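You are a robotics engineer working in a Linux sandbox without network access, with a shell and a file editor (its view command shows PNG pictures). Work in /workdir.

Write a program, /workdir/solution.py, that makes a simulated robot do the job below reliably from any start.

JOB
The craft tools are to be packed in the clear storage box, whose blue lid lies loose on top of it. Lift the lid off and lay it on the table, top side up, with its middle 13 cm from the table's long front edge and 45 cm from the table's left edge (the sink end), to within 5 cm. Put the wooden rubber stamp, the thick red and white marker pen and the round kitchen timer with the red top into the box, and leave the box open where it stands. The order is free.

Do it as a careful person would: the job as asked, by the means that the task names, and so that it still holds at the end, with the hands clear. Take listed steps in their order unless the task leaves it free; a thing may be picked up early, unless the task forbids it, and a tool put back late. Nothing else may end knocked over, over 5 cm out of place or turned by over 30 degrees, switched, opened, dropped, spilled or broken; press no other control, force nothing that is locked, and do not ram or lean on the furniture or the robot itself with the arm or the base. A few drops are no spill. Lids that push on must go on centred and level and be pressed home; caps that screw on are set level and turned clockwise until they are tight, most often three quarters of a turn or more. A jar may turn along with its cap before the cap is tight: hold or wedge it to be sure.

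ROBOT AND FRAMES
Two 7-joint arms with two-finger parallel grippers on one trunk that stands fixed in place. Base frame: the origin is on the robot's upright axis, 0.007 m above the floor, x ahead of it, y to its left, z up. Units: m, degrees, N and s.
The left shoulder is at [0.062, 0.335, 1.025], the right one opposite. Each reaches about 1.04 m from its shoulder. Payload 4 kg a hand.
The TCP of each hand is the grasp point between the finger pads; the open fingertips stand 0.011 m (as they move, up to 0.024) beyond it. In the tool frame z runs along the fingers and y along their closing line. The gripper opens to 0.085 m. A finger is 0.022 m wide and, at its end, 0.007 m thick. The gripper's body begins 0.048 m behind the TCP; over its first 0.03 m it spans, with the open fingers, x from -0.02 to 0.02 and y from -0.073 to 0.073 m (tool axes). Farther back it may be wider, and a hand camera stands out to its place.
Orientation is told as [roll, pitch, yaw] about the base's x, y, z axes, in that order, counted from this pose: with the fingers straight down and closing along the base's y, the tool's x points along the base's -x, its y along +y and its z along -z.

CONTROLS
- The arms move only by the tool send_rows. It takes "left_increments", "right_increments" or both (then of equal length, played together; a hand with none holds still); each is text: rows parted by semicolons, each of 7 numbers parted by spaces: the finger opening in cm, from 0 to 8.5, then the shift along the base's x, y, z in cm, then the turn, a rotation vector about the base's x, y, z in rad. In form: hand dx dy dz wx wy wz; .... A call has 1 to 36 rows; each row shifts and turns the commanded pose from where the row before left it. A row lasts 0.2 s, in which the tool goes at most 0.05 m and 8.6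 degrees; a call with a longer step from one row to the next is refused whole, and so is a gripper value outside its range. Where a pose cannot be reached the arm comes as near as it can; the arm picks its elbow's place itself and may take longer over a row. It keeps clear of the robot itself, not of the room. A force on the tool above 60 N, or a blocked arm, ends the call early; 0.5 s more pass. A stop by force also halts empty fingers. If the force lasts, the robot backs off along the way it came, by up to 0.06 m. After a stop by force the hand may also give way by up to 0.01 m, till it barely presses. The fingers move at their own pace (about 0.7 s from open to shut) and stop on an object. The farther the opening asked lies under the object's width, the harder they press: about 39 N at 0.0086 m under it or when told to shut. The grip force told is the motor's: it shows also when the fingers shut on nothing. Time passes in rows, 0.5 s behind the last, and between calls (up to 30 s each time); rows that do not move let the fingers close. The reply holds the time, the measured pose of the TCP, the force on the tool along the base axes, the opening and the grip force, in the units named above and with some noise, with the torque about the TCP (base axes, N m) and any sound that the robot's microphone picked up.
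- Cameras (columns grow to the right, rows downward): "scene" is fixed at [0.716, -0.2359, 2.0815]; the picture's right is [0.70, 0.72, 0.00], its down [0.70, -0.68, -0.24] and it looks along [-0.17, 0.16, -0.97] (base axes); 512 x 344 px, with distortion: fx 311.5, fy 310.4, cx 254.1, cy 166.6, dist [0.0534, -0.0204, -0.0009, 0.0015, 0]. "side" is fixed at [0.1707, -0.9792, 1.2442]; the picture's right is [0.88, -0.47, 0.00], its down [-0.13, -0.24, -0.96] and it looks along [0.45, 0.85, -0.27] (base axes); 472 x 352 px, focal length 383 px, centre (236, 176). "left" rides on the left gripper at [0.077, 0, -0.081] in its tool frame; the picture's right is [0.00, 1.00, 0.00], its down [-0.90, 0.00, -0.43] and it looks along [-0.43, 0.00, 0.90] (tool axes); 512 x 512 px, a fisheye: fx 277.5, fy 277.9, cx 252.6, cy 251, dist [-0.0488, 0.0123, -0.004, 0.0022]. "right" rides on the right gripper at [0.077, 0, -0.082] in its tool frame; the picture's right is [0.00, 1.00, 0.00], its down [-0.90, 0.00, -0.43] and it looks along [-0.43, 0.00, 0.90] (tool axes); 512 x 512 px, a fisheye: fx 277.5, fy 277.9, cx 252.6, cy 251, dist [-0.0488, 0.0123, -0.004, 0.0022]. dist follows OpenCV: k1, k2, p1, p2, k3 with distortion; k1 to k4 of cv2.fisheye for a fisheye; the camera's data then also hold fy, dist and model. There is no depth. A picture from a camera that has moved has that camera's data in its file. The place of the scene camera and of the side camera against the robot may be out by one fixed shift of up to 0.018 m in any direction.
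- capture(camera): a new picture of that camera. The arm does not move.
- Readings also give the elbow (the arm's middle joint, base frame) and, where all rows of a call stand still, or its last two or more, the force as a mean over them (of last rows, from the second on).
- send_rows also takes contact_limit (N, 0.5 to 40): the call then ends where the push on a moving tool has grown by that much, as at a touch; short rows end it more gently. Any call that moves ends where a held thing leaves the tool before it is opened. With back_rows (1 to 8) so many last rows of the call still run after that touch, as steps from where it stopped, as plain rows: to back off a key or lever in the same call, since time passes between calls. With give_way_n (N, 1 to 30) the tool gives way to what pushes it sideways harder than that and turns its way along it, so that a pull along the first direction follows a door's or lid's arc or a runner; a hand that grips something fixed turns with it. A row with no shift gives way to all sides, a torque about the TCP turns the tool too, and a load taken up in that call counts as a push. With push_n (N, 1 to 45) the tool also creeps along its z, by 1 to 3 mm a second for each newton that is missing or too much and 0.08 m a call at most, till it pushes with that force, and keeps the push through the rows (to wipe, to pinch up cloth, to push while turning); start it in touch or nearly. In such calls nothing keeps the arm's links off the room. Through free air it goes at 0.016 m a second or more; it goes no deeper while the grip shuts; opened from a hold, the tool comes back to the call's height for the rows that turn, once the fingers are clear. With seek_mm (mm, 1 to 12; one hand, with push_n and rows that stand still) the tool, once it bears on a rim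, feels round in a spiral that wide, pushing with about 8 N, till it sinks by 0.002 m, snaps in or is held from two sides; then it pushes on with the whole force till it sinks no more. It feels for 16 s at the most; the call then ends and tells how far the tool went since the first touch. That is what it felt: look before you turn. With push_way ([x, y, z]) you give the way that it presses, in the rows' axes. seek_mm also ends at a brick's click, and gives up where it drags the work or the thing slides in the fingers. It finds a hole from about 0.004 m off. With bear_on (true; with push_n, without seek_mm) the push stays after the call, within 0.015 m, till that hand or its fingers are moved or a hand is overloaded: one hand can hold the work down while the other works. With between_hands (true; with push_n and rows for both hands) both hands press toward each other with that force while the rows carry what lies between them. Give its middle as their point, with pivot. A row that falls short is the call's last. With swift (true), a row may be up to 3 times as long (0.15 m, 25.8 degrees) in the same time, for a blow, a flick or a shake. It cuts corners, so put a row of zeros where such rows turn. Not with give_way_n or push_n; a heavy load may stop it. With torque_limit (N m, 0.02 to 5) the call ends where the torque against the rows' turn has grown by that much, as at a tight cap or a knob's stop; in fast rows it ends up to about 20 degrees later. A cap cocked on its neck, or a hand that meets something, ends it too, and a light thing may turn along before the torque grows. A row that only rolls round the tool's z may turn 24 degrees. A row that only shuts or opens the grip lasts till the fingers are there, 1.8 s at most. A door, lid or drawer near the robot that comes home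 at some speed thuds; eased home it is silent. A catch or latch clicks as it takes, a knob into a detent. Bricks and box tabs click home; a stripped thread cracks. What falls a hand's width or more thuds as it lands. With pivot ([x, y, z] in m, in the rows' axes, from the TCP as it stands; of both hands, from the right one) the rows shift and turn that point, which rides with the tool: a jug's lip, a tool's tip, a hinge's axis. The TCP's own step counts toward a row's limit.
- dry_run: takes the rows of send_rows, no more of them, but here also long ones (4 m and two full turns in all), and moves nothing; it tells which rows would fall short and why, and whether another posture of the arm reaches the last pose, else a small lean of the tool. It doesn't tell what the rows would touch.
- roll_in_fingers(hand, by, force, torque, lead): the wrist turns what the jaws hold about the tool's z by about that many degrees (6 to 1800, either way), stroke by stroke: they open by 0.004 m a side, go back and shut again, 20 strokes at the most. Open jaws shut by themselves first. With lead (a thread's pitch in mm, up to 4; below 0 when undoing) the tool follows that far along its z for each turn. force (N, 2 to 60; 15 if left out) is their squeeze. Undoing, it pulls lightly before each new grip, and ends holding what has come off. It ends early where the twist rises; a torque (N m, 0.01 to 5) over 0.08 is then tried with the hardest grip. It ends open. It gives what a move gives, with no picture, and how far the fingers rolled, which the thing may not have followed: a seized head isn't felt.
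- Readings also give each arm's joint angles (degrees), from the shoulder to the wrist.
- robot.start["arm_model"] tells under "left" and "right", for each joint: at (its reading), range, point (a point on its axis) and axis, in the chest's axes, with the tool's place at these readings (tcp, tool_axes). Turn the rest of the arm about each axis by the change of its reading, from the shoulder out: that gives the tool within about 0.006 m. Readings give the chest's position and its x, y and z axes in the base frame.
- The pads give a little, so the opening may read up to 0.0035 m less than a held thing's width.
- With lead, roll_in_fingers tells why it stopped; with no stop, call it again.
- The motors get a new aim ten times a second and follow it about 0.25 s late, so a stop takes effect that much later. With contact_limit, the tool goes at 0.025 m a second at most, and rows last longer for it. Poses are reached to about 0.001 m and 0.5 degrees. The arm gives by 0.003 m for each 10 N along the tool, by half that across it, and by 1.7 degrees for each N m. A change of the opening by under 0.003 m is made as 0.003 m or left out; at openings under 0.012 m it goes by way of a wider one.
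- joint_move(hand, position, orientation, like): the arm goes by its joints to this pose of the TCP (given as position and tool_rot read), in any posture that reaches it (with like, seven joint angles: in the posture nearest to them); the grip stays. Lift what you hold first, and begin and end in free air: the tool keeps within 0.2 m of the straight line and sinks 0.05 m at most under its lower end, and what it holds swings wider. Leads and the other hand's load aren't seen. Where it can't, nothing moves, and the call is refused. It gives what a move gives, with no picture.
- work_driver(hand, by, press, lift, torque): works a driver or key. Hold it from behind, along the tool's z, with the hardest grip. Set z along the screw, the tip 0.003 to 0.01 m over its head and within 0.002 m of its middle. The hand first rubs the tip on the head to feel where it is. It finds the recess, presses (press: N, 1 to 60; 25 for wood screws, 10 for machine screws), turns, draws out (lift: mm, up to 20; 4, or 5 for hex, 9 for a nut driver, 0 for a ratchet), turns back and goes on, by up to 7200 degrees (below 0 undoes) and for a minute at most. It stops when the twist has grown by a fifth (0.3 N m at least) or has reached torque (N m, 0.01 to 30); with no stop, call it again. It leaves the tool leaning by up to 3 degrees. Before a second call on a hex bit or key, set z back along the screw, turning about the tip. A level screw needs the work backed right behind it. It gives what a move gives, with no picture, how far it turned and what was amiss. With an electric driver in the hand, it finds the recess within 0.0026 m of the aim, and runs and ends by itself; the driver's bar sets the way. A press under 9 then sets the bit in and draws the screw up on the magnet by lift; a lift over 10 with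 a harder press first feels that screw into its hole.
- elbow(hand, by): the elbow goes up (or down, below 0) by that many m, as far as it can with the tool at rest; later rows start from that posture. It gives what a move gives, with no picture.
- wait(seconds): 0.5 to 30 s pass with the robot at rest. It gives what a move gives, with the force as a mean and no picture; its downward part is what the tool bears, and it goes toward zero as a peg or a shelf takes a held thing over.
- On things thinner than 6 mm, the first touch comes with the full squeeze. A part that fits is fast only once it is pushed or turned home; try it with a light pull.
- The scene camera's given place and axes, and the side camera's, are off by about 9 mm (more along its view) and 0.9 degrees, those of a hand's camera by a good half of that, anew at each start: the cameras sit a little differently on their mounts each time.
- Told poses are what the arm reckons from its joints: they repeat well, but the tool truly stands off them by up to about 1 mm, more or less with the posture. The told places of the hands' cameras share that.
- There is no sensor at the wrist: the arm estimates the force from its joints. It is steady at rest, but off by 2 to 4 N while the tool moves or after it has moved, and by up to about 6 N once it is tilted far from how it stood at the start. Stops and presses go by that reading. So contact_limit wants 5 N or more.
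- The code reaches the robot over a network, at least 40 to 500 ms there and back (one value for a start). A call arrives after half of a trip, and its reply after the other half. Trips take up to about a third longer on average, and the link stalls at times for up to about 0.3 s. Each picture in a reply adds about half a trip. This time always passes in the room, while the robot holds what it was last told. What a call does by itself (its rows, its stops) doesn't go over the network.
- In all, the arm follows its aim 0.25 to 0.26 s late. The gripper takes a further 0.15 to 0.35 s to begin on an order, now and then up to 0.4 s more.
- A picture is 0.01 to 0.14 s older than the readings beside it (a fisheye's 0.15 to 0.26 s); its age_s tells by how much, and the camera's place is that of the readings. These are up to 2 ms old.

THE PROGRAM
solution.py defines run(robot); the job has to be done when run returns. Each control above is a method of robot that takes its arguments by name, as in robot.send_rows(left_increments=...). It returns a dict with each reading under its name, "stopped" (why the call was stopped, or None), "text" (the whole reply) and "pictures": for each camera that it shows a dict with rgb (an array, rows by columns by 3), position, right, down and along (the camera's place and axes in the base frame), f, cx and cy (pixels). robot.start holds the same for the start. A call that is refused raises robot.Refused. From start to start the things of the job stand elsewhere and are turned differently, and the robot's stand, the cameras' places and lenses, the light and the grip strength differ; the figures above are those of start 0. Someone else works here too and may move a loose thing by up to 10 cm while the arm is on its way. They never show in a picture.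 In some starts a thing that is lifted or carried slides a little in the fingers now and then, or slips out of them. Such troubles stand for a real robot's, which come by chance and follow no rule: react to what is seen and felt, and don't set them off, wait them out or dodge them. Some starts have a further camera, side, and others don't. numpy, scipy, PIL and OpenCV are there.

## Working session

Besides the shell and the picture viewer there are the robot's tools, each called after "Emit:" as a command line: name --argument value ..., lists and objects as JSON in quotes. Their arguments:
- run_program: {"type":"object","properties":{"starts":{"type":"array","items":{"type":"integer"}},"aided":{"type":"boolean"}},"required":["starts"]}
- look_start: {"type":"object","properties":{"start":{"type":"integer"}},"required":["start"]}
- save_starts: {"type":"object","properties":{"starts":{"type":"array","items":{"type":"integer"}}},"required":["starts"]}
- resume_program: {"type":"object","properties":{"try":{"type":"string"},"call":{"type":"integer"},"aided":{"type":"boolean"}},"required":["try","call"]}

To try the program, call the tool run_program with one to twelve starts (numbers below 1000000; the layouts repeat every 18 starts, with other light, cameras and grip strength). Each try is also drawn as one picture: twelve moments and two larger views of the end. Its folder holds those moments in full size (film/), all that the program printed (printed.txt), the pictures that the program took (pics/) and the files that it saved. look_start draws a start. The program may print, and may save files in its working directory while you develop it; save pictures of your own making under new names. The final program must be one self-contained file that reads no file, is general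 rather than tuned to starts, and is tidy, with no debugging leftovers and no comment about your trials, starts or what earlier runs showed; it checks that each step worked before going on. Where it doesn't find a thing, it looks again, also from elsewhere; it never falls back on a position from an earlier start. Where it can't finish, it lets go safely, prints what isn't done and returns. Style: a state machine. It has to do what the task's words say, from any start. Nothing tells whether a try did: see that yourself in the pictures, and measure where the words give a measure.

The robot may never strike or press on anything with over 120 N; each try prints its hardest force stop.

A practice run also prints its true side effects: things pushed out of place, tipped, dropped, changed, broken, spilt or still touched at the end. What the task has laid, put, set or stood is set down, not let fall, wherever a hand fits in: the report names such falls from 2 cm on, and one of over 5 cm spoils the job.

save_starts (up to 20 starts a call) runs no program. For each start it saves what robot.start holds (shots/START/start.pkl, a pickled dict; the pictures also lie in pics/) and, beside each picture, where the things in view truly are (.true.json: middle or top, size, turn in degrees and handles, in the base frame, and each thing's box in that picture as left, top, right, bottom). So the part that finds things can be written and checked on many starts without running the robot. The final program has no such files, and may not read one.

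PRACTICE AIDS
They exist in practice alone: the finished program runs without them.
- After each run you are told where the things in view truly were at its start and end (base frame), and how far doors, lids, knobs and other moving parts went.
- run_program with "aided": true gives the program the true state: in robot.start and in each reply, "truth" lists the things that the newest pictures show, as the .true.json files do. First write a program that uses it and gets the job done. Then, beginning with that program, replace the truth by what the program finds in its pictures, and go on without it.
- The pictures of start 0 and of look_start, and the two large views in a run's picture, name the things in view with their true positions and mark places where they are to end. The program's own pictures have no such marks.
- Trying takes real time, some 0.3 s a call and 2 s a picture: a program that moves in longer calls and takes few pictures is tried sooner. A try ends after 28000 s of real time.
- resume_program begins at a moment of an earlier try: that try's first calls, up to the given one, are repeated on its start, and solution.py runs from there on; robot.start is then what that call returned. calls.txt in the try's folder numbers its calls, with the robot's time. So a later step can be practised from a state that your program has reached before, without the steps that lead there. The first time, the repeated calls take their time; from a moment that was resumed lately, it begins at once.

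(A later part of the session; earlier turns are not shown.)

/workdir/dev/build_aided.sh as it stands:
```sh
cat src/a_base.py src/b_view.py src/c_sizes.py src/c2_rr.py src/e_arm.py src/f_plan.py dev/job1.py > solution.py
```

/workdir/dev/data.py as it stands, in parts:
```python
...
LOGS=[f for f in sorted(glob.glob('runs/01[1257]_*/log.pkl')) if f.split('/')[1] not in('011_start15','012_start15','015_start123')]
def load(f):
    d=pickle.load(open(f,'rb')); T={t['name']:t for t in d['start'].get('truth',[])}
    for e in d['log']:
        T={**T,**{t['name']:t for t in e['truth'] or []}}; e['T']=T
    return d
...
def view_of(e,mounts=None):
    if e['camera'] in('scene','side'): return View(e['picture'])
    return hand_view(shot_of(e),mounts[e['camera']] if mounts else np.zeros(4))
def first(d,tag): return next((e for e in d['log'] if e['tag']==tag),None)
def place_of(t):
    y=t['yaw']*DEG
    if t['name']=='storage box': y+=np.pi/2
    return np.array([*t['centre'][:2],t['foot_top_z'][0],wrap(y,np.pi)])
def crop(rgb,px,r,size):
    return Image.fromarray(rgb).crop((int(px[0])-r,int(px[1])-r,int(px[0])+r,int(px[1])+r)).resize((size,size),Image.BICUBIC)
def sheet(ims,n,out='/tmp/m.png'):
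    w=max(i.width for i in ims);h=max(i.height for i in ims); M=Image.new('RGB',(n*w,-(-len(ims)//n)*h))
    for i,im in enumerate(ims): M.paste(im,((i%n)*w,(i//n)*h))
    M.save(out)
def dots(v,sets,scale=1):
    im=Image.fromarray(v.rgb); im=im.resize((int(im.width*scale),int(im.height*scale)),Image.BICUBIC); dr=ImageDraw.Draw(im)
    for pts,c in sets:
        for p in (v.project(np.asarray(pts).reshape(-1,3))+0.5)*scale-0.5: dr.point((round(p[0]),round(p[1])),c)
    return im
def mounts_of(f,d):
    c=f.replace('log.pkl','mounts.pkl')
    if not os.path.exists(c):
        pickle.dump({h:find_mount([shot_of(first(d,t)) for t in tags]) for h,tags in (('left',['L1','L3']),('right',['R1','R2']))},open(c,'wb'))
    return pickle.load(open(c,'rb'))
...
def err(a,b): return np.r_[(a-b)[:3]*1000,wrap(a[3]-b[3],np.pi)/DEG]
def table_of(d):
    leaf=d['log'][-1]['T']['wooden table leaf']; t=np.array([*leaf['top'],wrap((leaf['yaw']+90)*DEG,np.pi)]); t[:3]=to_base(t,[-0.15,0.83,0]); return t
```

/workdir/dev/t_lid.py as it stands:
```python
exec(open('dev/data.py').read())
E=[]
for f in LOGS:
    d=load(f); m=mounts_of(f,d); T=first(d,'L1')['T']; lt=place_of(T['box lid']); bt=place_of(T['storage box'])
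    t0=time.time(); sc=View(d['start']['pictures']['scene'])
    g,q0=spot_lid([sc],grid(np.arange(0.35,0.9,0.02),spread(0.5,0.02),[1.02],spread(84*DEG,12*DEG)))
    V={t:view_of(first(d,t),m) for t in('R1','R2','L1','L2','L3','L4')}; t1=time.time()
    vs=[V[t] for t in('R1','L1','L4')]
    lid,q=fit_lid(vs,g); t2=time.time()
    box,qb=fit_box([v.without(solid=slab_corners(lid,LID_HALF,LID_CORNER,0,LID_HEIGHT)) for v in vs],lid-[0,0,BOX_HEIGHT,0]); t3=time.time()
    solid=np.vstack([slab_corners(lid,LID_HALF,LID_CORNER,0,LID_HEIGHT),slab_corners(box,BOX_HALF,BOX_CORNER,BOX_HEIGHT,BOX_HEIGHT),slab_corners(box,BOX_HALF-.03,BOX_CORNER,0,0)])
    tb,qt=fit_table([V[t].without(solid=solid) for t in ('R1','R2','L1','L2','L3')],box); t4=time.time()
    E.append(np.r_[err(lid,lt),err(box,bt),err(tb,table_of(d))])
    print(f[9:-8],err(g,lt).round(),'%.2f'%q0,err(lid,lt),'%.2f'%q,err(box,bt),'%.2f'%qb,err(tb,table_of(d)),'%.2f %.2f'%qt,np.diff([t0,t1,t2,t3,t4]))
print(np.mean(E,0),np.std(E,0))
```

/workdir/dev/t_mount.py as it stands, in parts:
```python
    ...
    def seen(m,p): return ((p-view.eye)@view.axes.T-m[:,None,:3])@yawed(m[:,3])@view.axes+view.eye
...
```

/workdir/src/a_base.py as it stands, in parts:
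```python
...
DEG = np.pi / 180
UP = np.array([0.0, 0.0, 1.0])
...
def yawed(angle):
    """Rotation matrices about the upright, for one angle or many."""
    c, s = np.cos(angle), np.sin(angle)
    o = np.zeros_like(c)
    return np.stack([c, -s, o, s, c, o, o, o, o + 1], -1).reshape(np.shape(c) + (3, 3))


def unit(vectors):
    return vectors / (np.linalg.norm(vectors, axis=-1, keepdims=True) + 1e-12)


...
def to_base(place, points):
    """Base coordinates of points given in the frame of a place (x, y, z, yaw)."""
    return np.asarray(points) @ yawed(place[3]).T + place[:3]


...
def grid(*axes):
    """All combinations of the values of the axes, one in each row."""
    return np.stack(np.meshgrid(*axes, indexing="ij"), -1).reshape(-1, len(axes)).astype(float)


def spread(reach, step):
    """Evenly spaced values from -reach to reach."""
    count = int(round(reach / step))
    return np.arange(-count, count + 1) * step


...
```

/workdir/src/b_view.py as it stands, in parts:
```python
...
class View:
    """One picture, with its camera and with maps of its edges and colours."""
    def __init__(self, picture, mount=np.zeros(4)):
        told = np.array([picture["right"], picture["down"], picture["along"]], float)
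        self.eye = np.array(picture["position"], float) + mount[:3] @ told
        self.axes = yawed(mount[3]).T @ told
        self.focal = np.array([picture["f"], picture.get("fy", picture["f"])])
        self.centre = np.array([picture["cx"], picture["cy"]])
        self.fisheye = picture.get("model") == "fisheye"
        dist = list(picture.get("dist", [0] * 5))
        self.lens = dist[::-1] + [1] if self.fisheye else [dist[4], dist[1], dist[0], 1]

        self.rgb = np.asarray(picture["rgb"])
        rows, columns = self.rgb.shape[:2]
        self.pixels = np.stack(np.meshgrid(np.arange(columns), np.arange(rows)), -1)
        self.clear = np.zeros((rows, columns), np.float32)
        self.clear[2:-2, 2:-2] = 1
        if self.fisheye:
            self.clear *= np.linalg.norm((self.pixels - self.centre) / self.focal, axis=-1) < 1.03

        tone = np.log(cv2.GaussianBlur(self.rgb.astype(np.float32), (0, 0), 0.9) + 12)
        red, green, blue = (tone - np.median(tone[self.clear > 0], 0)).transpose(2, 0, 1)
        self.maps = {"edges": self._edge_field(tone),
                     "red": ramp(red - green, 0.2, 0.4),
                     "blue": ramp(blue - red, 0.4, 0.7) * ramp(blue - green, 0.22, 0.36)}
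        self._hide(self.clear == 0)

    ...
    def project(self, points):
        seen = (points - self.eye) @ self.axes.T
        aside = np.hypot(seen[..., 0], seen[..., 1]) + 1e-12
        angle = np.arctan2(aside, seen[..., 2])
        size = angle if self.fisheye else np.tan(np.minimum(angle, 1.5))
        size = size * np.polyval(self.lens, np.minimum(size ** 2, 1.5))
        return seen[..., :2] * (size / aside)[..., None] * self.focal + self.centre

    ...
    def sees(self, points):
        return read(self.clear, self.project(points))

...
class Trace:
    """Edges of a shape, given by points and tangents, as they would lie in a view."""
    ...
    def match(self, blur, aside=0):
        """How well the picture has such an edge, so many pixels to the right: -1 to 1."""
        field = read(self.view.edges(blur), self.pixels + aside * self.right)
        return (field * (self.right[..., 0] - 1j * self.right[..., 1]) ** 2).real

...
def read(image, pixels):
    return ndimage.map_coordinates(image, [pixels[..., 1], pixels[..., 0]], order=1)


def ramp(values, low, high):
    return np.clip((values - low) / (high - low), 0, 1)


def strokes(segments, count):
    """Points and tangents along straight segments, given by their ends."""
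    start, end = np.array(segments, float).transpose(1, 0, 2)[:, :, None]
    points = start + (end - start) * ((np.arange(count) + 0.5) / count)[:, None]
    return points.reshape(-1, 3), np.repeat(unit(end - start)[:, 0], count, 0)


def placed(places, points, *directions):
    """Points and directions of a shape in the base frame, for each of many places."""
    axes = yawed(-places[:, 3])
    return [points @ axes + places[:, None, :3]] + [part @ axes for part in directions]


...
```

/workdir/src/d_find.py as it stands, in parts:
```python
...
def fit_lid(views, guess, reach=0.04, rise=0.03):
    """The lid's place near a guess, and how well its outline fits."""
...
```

View /tmp/m.png

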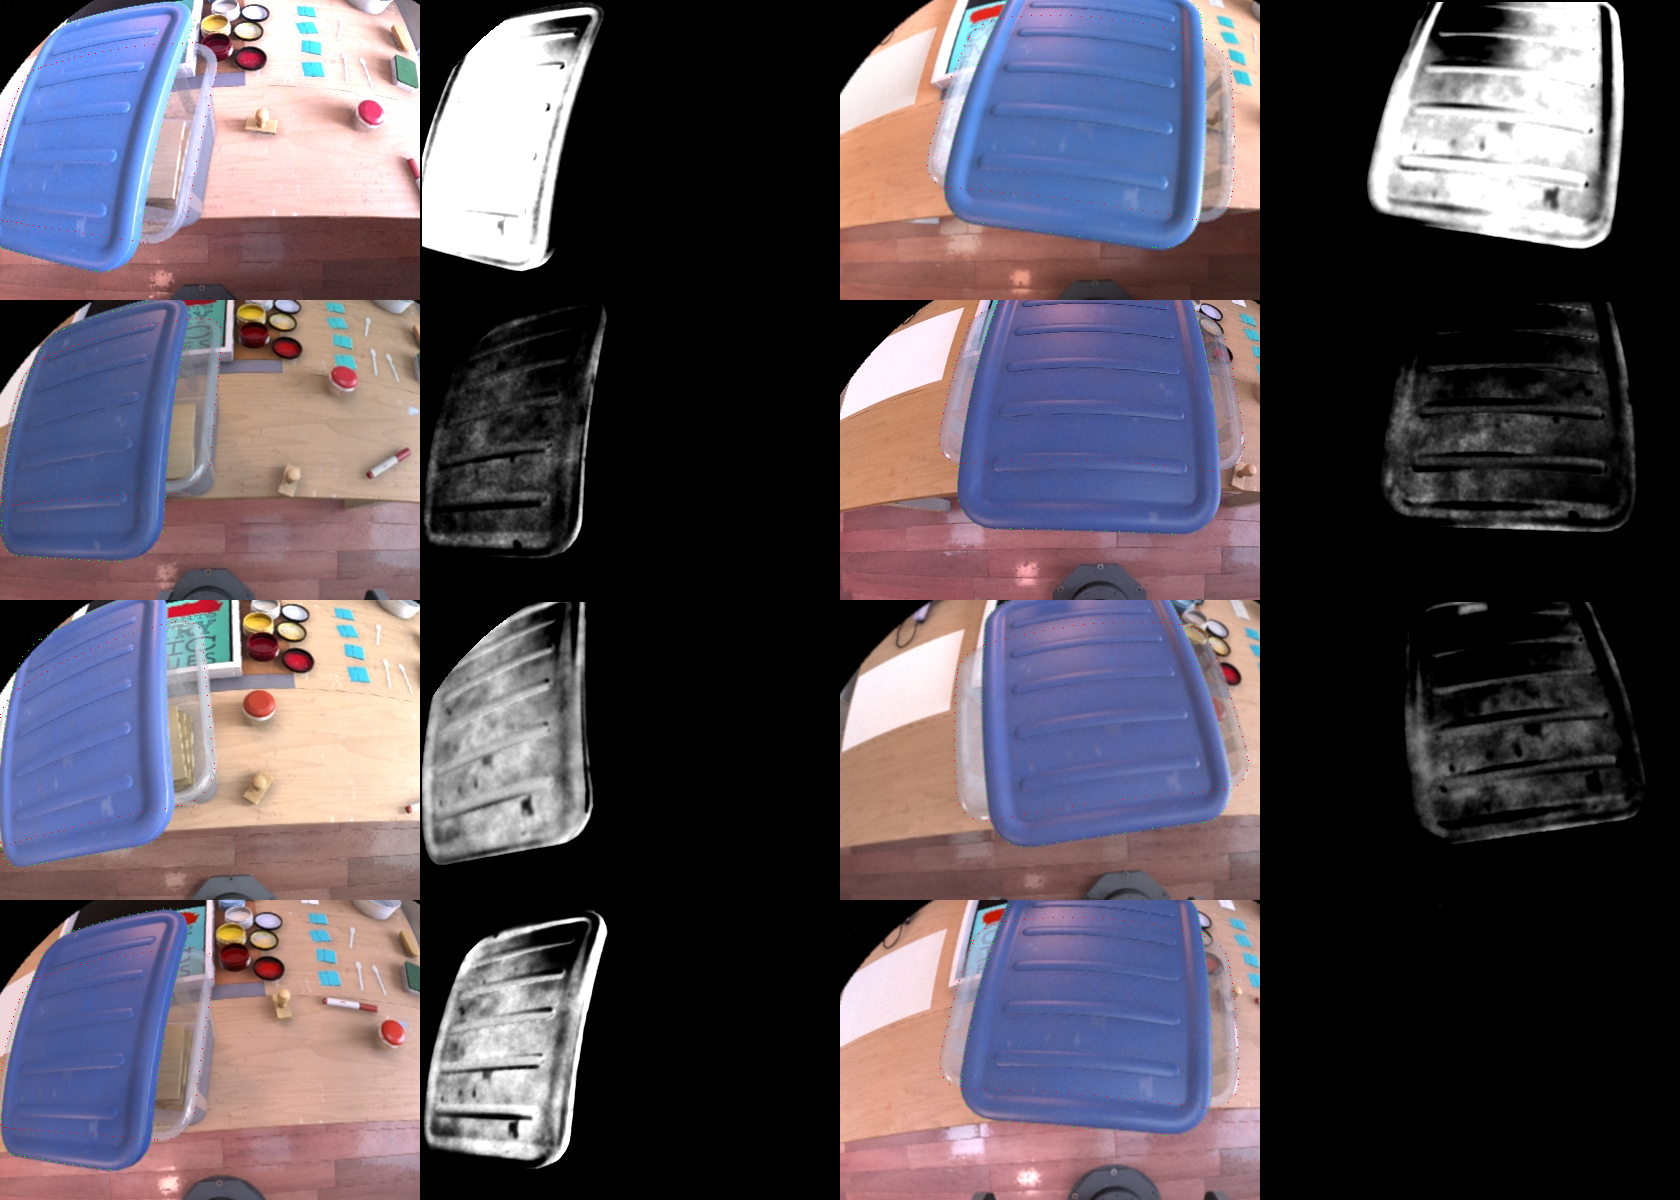

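```bash
cd /workdir && cat > dev/t_col.py <<'EOF'
exec(open('dev/data.py').read())
np.set_printoptions(precision=2)
A={}
for f in LOGS:
    d=load(f); m=mounts_of(f,d); tb=table_of(d)
    items=[(view_of(first(d,t),m),first(d,t)['T'],t) for t in('R1','L4','B2','near marker pen','near kitchen timer','end')]+[(View(d['start']['pictures']['scene']),first(d,'R1')['T'],'scene')]
    for v,T,tag in items:
        tone=np.log(cv2.GaussianBlur(v.rgb.astype(np.float32),(0,0),0.9)+12)
        def add(k,p):
            px=v.project(np.asarray(p).reshape(-1,3)); px=px[read(v.clear,px)>.99]
            if len(px): c=np.median([read(tone[...,i],px) for i in range(3)],1); A.setdefault(k,[]).append([c[0]-c[1],c[2]-c[1],c[2]-c[0]])
        if tag in('R1','L4','scene'): add('lid'+tag,to_base(place_of(T['box lid']),grid(spread(.15,.03),spread(.1,.03),[.02])))
        if tag in('R1','B2','scene'): add('table',to_base(tb,grid(np.arange(.03,.27,.02),np.arange(-1.6,-1.15,.02),[0]))); add('floor',to_base(tb,grid([-.03,-.04],np.arange(-1.6,-1.15,.02),[0])))
        if tag=='end': add('ply',to_base(place_of(T['storage box']),grid(spread(.06,.01),spread(.1,.01),[0.04])))
        if tag in('B2','near kitchen timer'): add('timer',to_base(place_of(T['kitchen timer']),grid(spread(.015,.005),spread(.015,.005),[.06])))
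        if tag in('near marker pen',):
            pl=np.r_[T['marker pen']['centre'],T['marker pen']['yaw']*DEG]
            add('cap',to_base(pl,grid(np.arange(.03,.06,.003),[0],[0]))); add('barrel',to_base(pl,grid(np.arange(-.05,.01,.003),[0],[0])))
for k,a in A.items(): print(k,'R-G',np.percentile(np.array(a)[:,0],[0,10,50,90,100]),'B-G',np.percentile(np.array(a)[:,1],[0,10,50,90,100]),'B-R',np.percentile(np.array(a)[:,2],[0,10,50,90,100]))
EOF
python dev/t_col.py
```

```text
lidR1 R-G [-0.33 -0.25 -0.15 -0.09 -0.04] B-G [0.32 0.4  0.44 0.61 0.61] B-R [0.47 0.49 0.59 0.76 0.85]
table R-G [0.   0.1  0.17 0.24 0.27] B-G [-0.32 -0.25 -0.13 -0.05 -0.02] B-R [-0.53 -0.46 -0.29 -0.18 -0.05]
floor R-G [0.11 0.17 0.25 0.39 0.45] B-G [-0.45 -0.23 -0.13  0.02  0.11] B-R [-0.62 -0.55 -0.35 -0.25 -0.13]
lidL4 R-G [-0.3  -0.22 -0.1  -0.06 -0.01] B-G [0.34 0.35 0.41 0.47 0.5 ] B-R [0.41 0.43 0.51 0.61 0.73]
timer R-G [0.8  0.86 1.11 1.41 1.54] B-G [-0.71 -0.31  0.12  0.32  0.5 ] B-R [-1.92 -1.47 -1.   -0.75 -0.54]
cap R-G [0.51 0.61 0.81 0.97 1.06] B-G [-0.73 -0.28  0.01  0.21  0.25] B-R [-1.79 -1.12 -0.71 -0.55 -0.46]
barrel R-G [-0.12 -0.06  0.    0.06  0.11] B-G [-0.09 -0.04  0.    0.07  0.14] B-R [-0.17 -0.06  0.    0.09  0.19]
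ply R-G [0.07 0.13 0.22 0.28 0.33] B-G [-0.38 -0.33 -0.22 -0.13 -0.06] B-R [-0.67 -0.57 -0.41 -0.33 -0.28]
lidscene R-G [-0.3  -0.2  -0.13 -0.1  -0.07] B-G [0.24 0.35 0.41 0.49 0.59] B-R [0.46 0.5  0.54 0.62 0.77]
```

```bash
cd /workdir && python - <<'EOF'
s=open('src/b_view.py').read()
s=s.replace("(tone - np.median(tone[self.clear > 0], 0)).transpose","tone.transpose")
s=s.replace("ramp(red - green, 0.2, 0.4)","ramp(red - green, 0.33, 0.6)").replace("ramp(blue - red, 0.4, 0.7) * ramp(blue - green, 0.22, 0.36)","ramp(blue - red, -0.05, 0.35) * ramp(blue - green, 0.0, 0.22)")
open('src/b_view.py','w').write(s)
s=open('dev/t_lid.py').read()
s=s.replace("    box,qb=","    l0=lid; lid,q2=fit_lid([view_of(first(d,t),m) for t in('pre','edge')],lid,0.01,0.01)\n    box,qb=").replace("err(lid,lt),'%.2f'%q,","err(l0,lt),'%.2f'%q,err(lid,lt),'%.2f'%q2,").replace(",np.diff([t0,t1,t2,t3,t4])","").replace("err(g,lt).round(),","")
open('dev/t_lid.py','w').write(s)
EOF
python dev/t_lid.py
```

```text
start0 0.98 [ 2. -2.  2.  0.] 0.60 [ 0.  -0.5  0.   0.7] 0.35 [ 2.3 -1.5  0.  -0.1] 0.13 [ 2.2 -1.1  0.   0.2] 0.67 0.76
start14 0.97 [-0.5  0.5 -1.5 -0.1] 0.50 [ 1.  -2.5 -0.5 -0.5] 0.34 [-0.2  0.8 -0.5  0.4] 0.13 [-7.2  2.  -0.5  0.4] 0.57 0.68
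start16 0.94 [1.  0.5 2.  0.1] 0.61 [0.  1.5 0.5 0.5] 0.40 [ 2.5  0.  -0.5  0.2] 0.12 [ 3.  -3.6 -0.5 -0.1] 0.70 0.75
start1 0.98 [ 1.5  1.  -0.5 -0.1] 0.60 [ 1.  12.5 -0.5 -0.1] 0.25 [ 0.8  0.8 -0.5 -0.7] 0.15 [10.3  3.7 -1.5 -0.5] 0.77 0.36
start2 1.00 [ 1.5  0.5  2.5 -0. ] 0.56 [  7.5 -10.5  -6.5   1.2] 0.29 [ 3.   1.5 -6.5  0.1] 0.07 [ 7.7  6.4 -6.5 -0.3] 0.67 0.51
start3 1.00 [ 0.   0.  -0.5 -0.4] 0.52 [ 9.5  4.  -0.5 -0.1] 0.40 [ 1.8  1.8 -0.5  0.2] 0.13 [ 3.4  2.4 -0.5 -0.2] 0.73 0.68
start4 0.86 [-1.5  0.5  0.   0. ] 0.49 [-1.5 -5.   0.5 -0.9] 0.40 [-1.5  0.5  0.5 -0.7] 0.15 [-10.9   0.7   0.5   0.6] 0.77 0.73
start5 0.91 [0.  0.  1.  0.4] 0.51 [-0.5 -1.5 -0.5  0.2] 0.33 [ 1.8  1.  -0.5  0.6] 0.15 [ 0.7  1.6 -0.5 -0. ] 0.70 0.71
start24 0.99 [-1.  -0.5 -1.5  0. ] 0.60 [ 4.   3.  -3.   0.7] 0.32 [-0.2  0.2 -3.   0.2] 0.18 [ 0.9  2.8 -4.   0. ] 0.68 0.65
start25 0.99 [ 1.   1.  -0.5 -0.1] 0.47 [-0.5 -0.5  0.  -0.2] 0.36 [ 1.8  0.8  0.  -0. ] 0.13 [-1.4  2.5  0.   0.2] 0.56 0.73
start26 0.85 [-2.  -0.5 -2.5  0.4] 0.55 [-1.5 -0.5  0.   0.4] 0.41 [-1.7 -0.2  0.   0.1] 0.16 [ 2.4  1.4  0.  -0.4] 0.72 0.73
start27 0.99 [ 1.5 -1.   3.   0.3] 0.57 [16.   5.  -1.   0.6] 0.41 [ 2.  -1.2 -1.  -0.9] 0.14 [-2.1  1.6 -1.   0.5] 0.66 0.71
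start28 0.95 [-0.5 -1.  -0.5 -0.3] 0.58 [ 1.   1.   0.  -0.1] 0.36 [ 0.5  0.2 -0.   0.1] 0.13 [ 7.1  2.7 -0.  -0.5] 0.61 0.65
start29 0.99 [ 0.5 -1.  -0.5  0.5] 0.53 [0.  0.5 0.  0.9] 0.35 [ 1.3 -2.3  0.   0.8] 0.12 [-5.4 -3.1  0.   0.6] 0.76 0.82
start30 0.95 [ 1.  -0.5  0.  -0.1] 0.55 [0.  2.5 0.  0.6] 0.38 [ 1.  -0.8 -0.  -0.4] 0.16 [12.7  4.1 -0.  -0.7] 0.62 0.62
start31 0.94 [ 2.5 -0.5  2.5 -0.6] 0.59 [ 2.5  1.5 -0.5  0.3] 0.38 [ 0.  -1.3 -0.5 -2.3] 0.10 [12.6  2.6 -0.5 -0.7] 0.73 0.74
start35 1.00 [ 1.5  1.   1.  -0.7] 0.52 [ 0.5  4.  -0.5  0.2] 0.30 [ 2.   0.8 -0.5 -0.7] 0.14 [-1.   8.  -0.5  0.3] 0.63 0.26
start123 0.86 [ 1.5 -0.5  1.5 -0.3] 0.48 [ 0.   0.   0.5 -0.3] 0.51 [ 0.8 -1.3  0.5 -1.1] 0.12 [ 6.2 -1.1  0.5 -0.2] 0.73 0.68
start15 0.94 [ 1.5 -0.5  0.  -0.3] 0.58 [ 1.   2.5  0.5 -0.2] 0.58 [-0.2 -0.3  0.5 -1.1] 0.16 [ 8.2  1.1  0.5 -0.3] 0.71 0.72
start22 0.97 [-1.  -2.   0.  -0.1] 0.60 [-1.   2.5  1.   0.2] 0.62 [-1.5 -1.8  1.  -0.1] 0.16 [-4.  -4.5  1.   0.3] 0.70 0.24
[ 2.   1.  -0.5  0.2  0.8 -0.1 -0.6 -0.3  2.3  1.5 -0.7 -0. ] [4.2 4.3 1.6 0.5 1.4 1.1 1.6 0.7 6.3 3.  1.7 0.4]
```

```bash
cd /workdir && cat > dev/t_tab.py <<'EOF'
exec(open('dev/data.py').read())
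np.set_printoptions(precision=2)
ims=[]
for f in LOGS:
    d=load(f); m=mounts_of(f,d); tb=table_of(d)
    vs=[view_of(first(d,t),m) for t in('L1','L2','L3')]
    ys=np.arange(-0.35,0.35,0.002); cs=np.c_[to_base(tb,ys[:,None]*[0,1,0]),0*ys+tb[3]]
    out=[]
    for seg in ([(0.01,0,0),(0.28,0,0)],[(0.01,0,0),(0.8,0,0)]):
        edge=placed(cs,*strokes([seg],60)); seen=np.array([v.sees(edge[0]).mean(1) for v in vs])+1e-6
        found=np.array([Trace(v,*edge).match(1.5).mean(1) for v in vs])/seen
        s=np.exp((seen*np.log(np.maximum(found,.03))).sum(0)/seen.sum(0)); near=np.abs(ys)<0.012
        k=np.where(near,s,0).argmax(); j=np.where(np.abs(ys)>0.02,s,0).argmax()
        out+=[found[:,k],'%.2f | %.2f at %.3f'%(s[k],s[j],ys[j])]
    print(f[9:-8],*out)
    if f[14:-8] in('1','35','22'): ims+=[dots(v,[(to_base(tb,strokes([[(0,0,0),(.8,0,0)],[(0,0,0),(0,-.8,0)]],12)[0]),(0,255,0))]).crop((0,0,512,380)) for v in vs]
sheet(ims,3)
EOF
python dev/t_tab.py
```

```text
start0 [0.63 0.67 0.67] 0.65 | 0.05 at 0.202 [0.65 0.7  0.72] 0.69 | 0.07 at 0.132
start14 [0.57 0.52 0.57] 0.56 | 0.05 at 0.264 [0.58 0.62 0.61] 0.60 | 0.11 at 0.124
start16 [0.66 0.69 0.73] 0.69 | 0.13 at 0.342 [0.67 0.74 0.69] 0.70 | 0.14 at 0.120
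start1 [0.29 0.42 0.51] 0.40 | 0.07 at 0.020 [0.38 0.51 0.59] 0.50 | 0.07 at 0.020
start2 [0.58 0.59 0.53] 0.56 | 0.04 at 0.020 [0.6  0.63 0.59] 0.61 | 0.07 at 0.136
start3 [0.58 0.65 0.48] 0.57 | 0.03 at 0.020 [0.57 0.63 0.6 ] 0.60 | 0.06 at 0.056
start4 [0.64 0.61 0.68] 0.65 | 0.08 at 0.020 [0.69 0.74 0.68] 0.71 | 0.11 at 0.126
start5 [0.56 0.58 0.52] 0.55 | 0.03 at 0.176 [0.58 0.61 0.59] 0.59 | 0.06 at 0.096
start24 [0.58 0.69 0.64] 0.63 | 0.04 at 0.020 [0.6  0.66 0.7 ] 0.66 | 0.06 at 0.092
start25 [0.6  0.6  0.61] 0.60 | 0.05 at 0.020 [0.63 0.65 0.7 ] 0.66 | 0.06 at 0.128
start26 [0.61 0.71 0.6 ] 0.64 | 0.04 at -0.022 [0.59 0.64 0.67] 0.63 | 0.09 at -0.022
start27 [0.47 0.59 0.54] 0.53 | 0.04 at 0.196 [0.53 0.6  0.63] 0.59 | 0.11 at 0.138
start28 [0.43 0.5  0.45] 0.46 | 0.03 at 0.232 [0.51 0.51 0.48] 0.50 | 0.06 at 0.090
start29 [0.73 0.74 0.7 ] 0.72 | 0.06 at 0.260 [0.71 0.77 0.77] 0.75 | 0.10 at 0.126
start30 [0.46 0.58 0.51] 0.51 | 0.06 at 0.224 [0.53 0.6  0.63] 0.59 | 0.09 at 0.128
start31 [0.56 0.63 0.62] 0.60 | 0.04 at 0.020 [0.6  0.67 0.63] 0.64 | 0.06 at 0.094
start35 [0.4  0.56 0.44] 0.46 | 0.18 at 0.020 [0.41 0.54 0.55] 0.50 | 0.21 at 0.020
start123 [0.49 0.57 0.54] 0.53 | 0.08 at 0.342 [0.56 0.6  0.65] 0.60 | 0.12 at 0.122
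start15 [0.59 0.65 0.66] 0.63 | 0.06 at 0.212 [0.62 0.65 0.73] 0.67 | 0.09 at 0.126
start22 [0.17 0.5  0.47] 0.34 | 0.05 at -0.022 [0.32 0.54 0.53] 0.46 | 0.06 at -0.022
```

View /tmp/m.png

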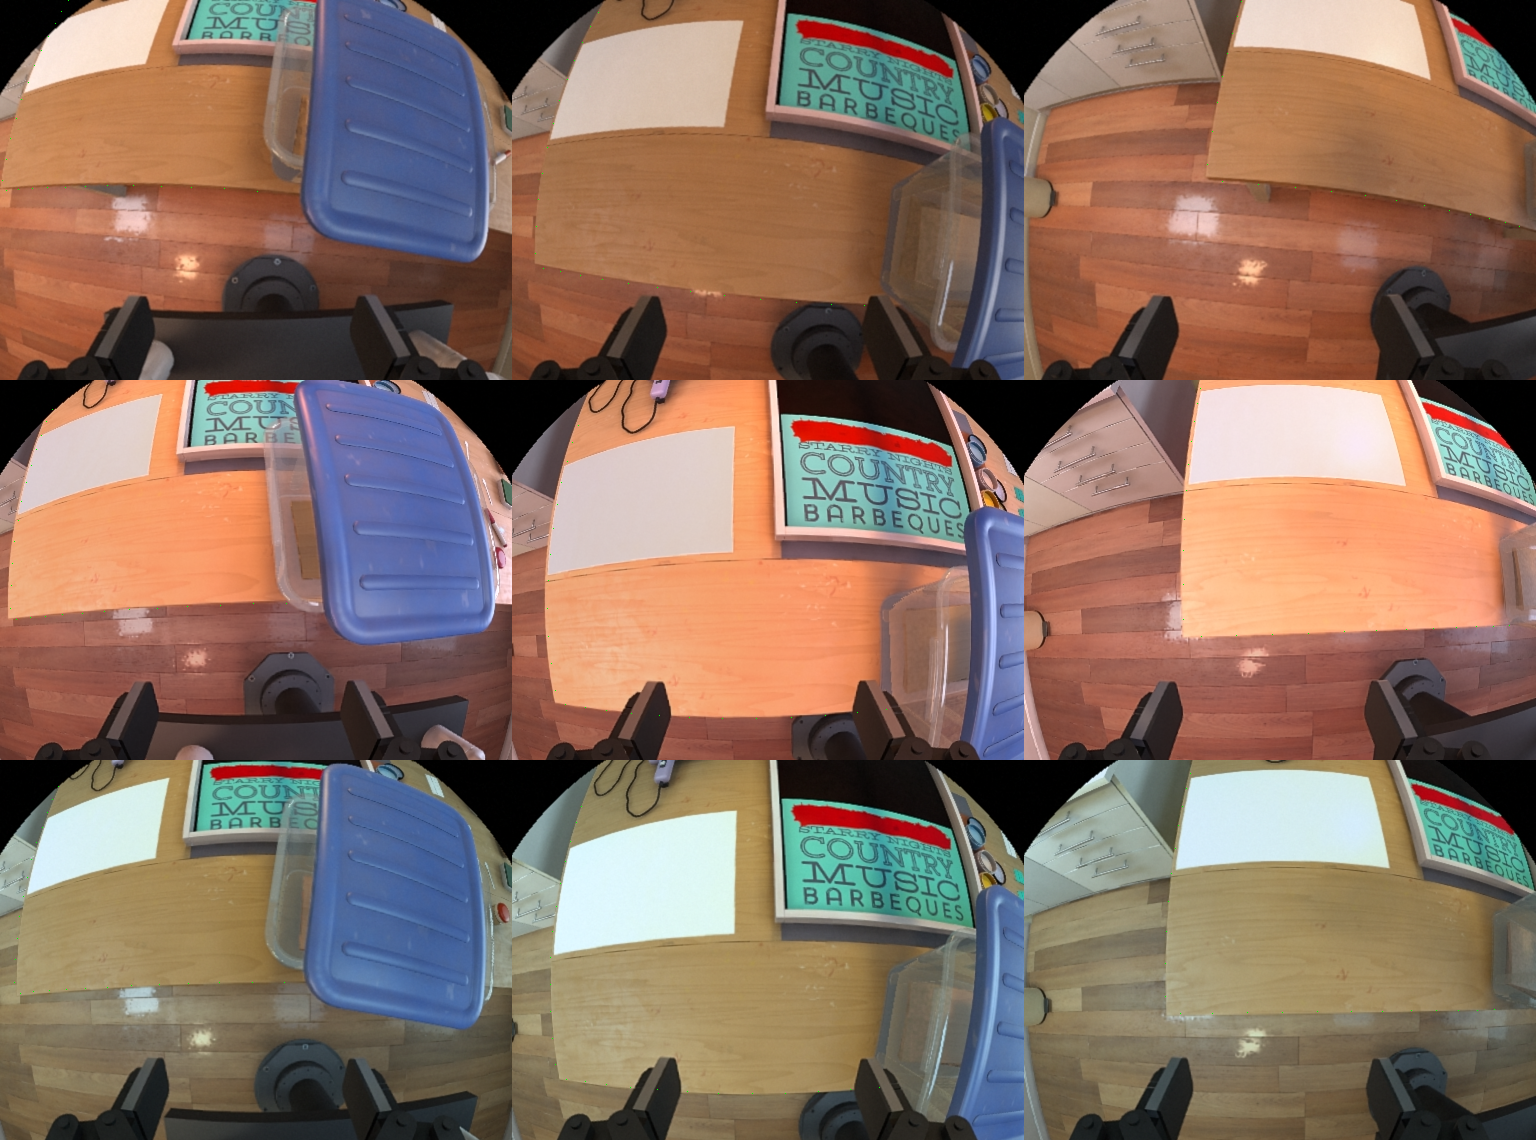

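```bash
cd /workdir && python - <<'EOF'
exec(open('dev/data.py').read())
ims=[]
def rect(v,c,ax,up):
    u=np.arange(-50,50,.25)*.001; P=c+u[None,:,None]*ax+u[::-1,None,None]*up; px=v.project(P).astype(np.float32)
    im=Image.fromarray(cv2.remap(v.rgb,px[...,0],px[...,1],cv2.INTER_CUBIC)); dr=ImageDraw.Draw(im)
    for i in range(0,400,40):
        for j in range(0,400,40): dr.ellipse((i-1,j-1,i+1,j+1),fill=(0,0,255) if (i,j)!=(200,200) else (0,255,0))
    return im
f='runs/017_start15/log.pkl'; d=load(f); m=mounts_of(f,d)
es=[e for e in d['log'] if e['tag']=='near rubber stamp']
for e in es[:2]:
    v=view_of(e,m); t=e['T']['rubber stamp']; print(t); c=np.array(t['centre']); Y=yawed(t['yaw']*DEG)
    if t['tilt']>45: ims.append(rect(v,c,Y[:,0],Y[:,1]))
    else: ims.append(rect(v,c-0.019*UP,Y[:,0],Y[:,1]))
for f,tag in (('runs/015_start35/log.pkl','near kitchen timer'),('runs/015_start28/log.pkl','near marker pen'),('runs/015_start31/log.pkl','near kitchen timer'),('runs/015_start27/log.pkl','near marker pen')):
    d=load(f); m=mounts_of(f,d); e=first(d,tag); v=view_of(e,m)
    for n in ('rubber stamp',)+(('kitchen timer',) if 'marker' in tag else ()):
        c=place_of(e['T'][n])[:3]+0.04*UP; ims.append(rect(v,c,unit(np.cross(c-v.eye,UP)),UP))
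f='runs/015_start30/log.pkl'; d=load(f); m=mounts_of(f,d)
for e in [e for e in d['log'] if e['tag'] in('near kitchen timer','high kitchen timer') and e['T']['kitchen timer']['tilt']==90]:
    v=view_of(e,m); c=np.array(e['T']['kitchen timer']['centre']); a=unit(np.array(e['T']['dial']['centre'])-c); print(e['T']['dial']); ims.append(rect(v,c+a*0.0125,np.cross(a,UP),a))
e=first(d,'near marker pen'); v=view_of(e,m); t=e['T']['marker pen']; Y=yawed(t['yaw']*DEG)
for k in (-0.03,0.03): ims.append(rect(v,np.array(t['centre'])+k*Y[:,0],Y[:,0],Y[:,1]))
sheet(ims,4)
EOF
```

```text
{'name': 'rubber stamp', 'centre': [0.605, -0.165, 0.823], 'size': [0.062, 0.03, 0.078], 'yaw': 78.0, 'tilt': 0, 'foot_top_z': [0.784, 0.862]}
{'name': 'rubber stamp', 'centre': [0.628, -0.349, 0.798], 'size': [0.062, 0.03, 0.078], 'yaw': -170.0, 'tilt': 93, 'foot_top_z': [0.781, 0.815]}
{'name': 'dial', 'centre': [0.687, -0.545, 0.8], 'moves': 'turns', 'axis': [0.96, -0.29, 0.0], 'pivot': [0.695, -0.547, 0.8], 'now': 0.0, 'shut_open': [0.0, 355.0]}
{'name': 'dial', 'centre': [0.687, -0.545, 0.8], 'moves': 'turns', 'axis': [0.96, -0.29, 0.0], 'pivot': [0.695, -0.547, 0.8], 'now': 0.0, 'shut_open': [0.0, 355.0]}
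```

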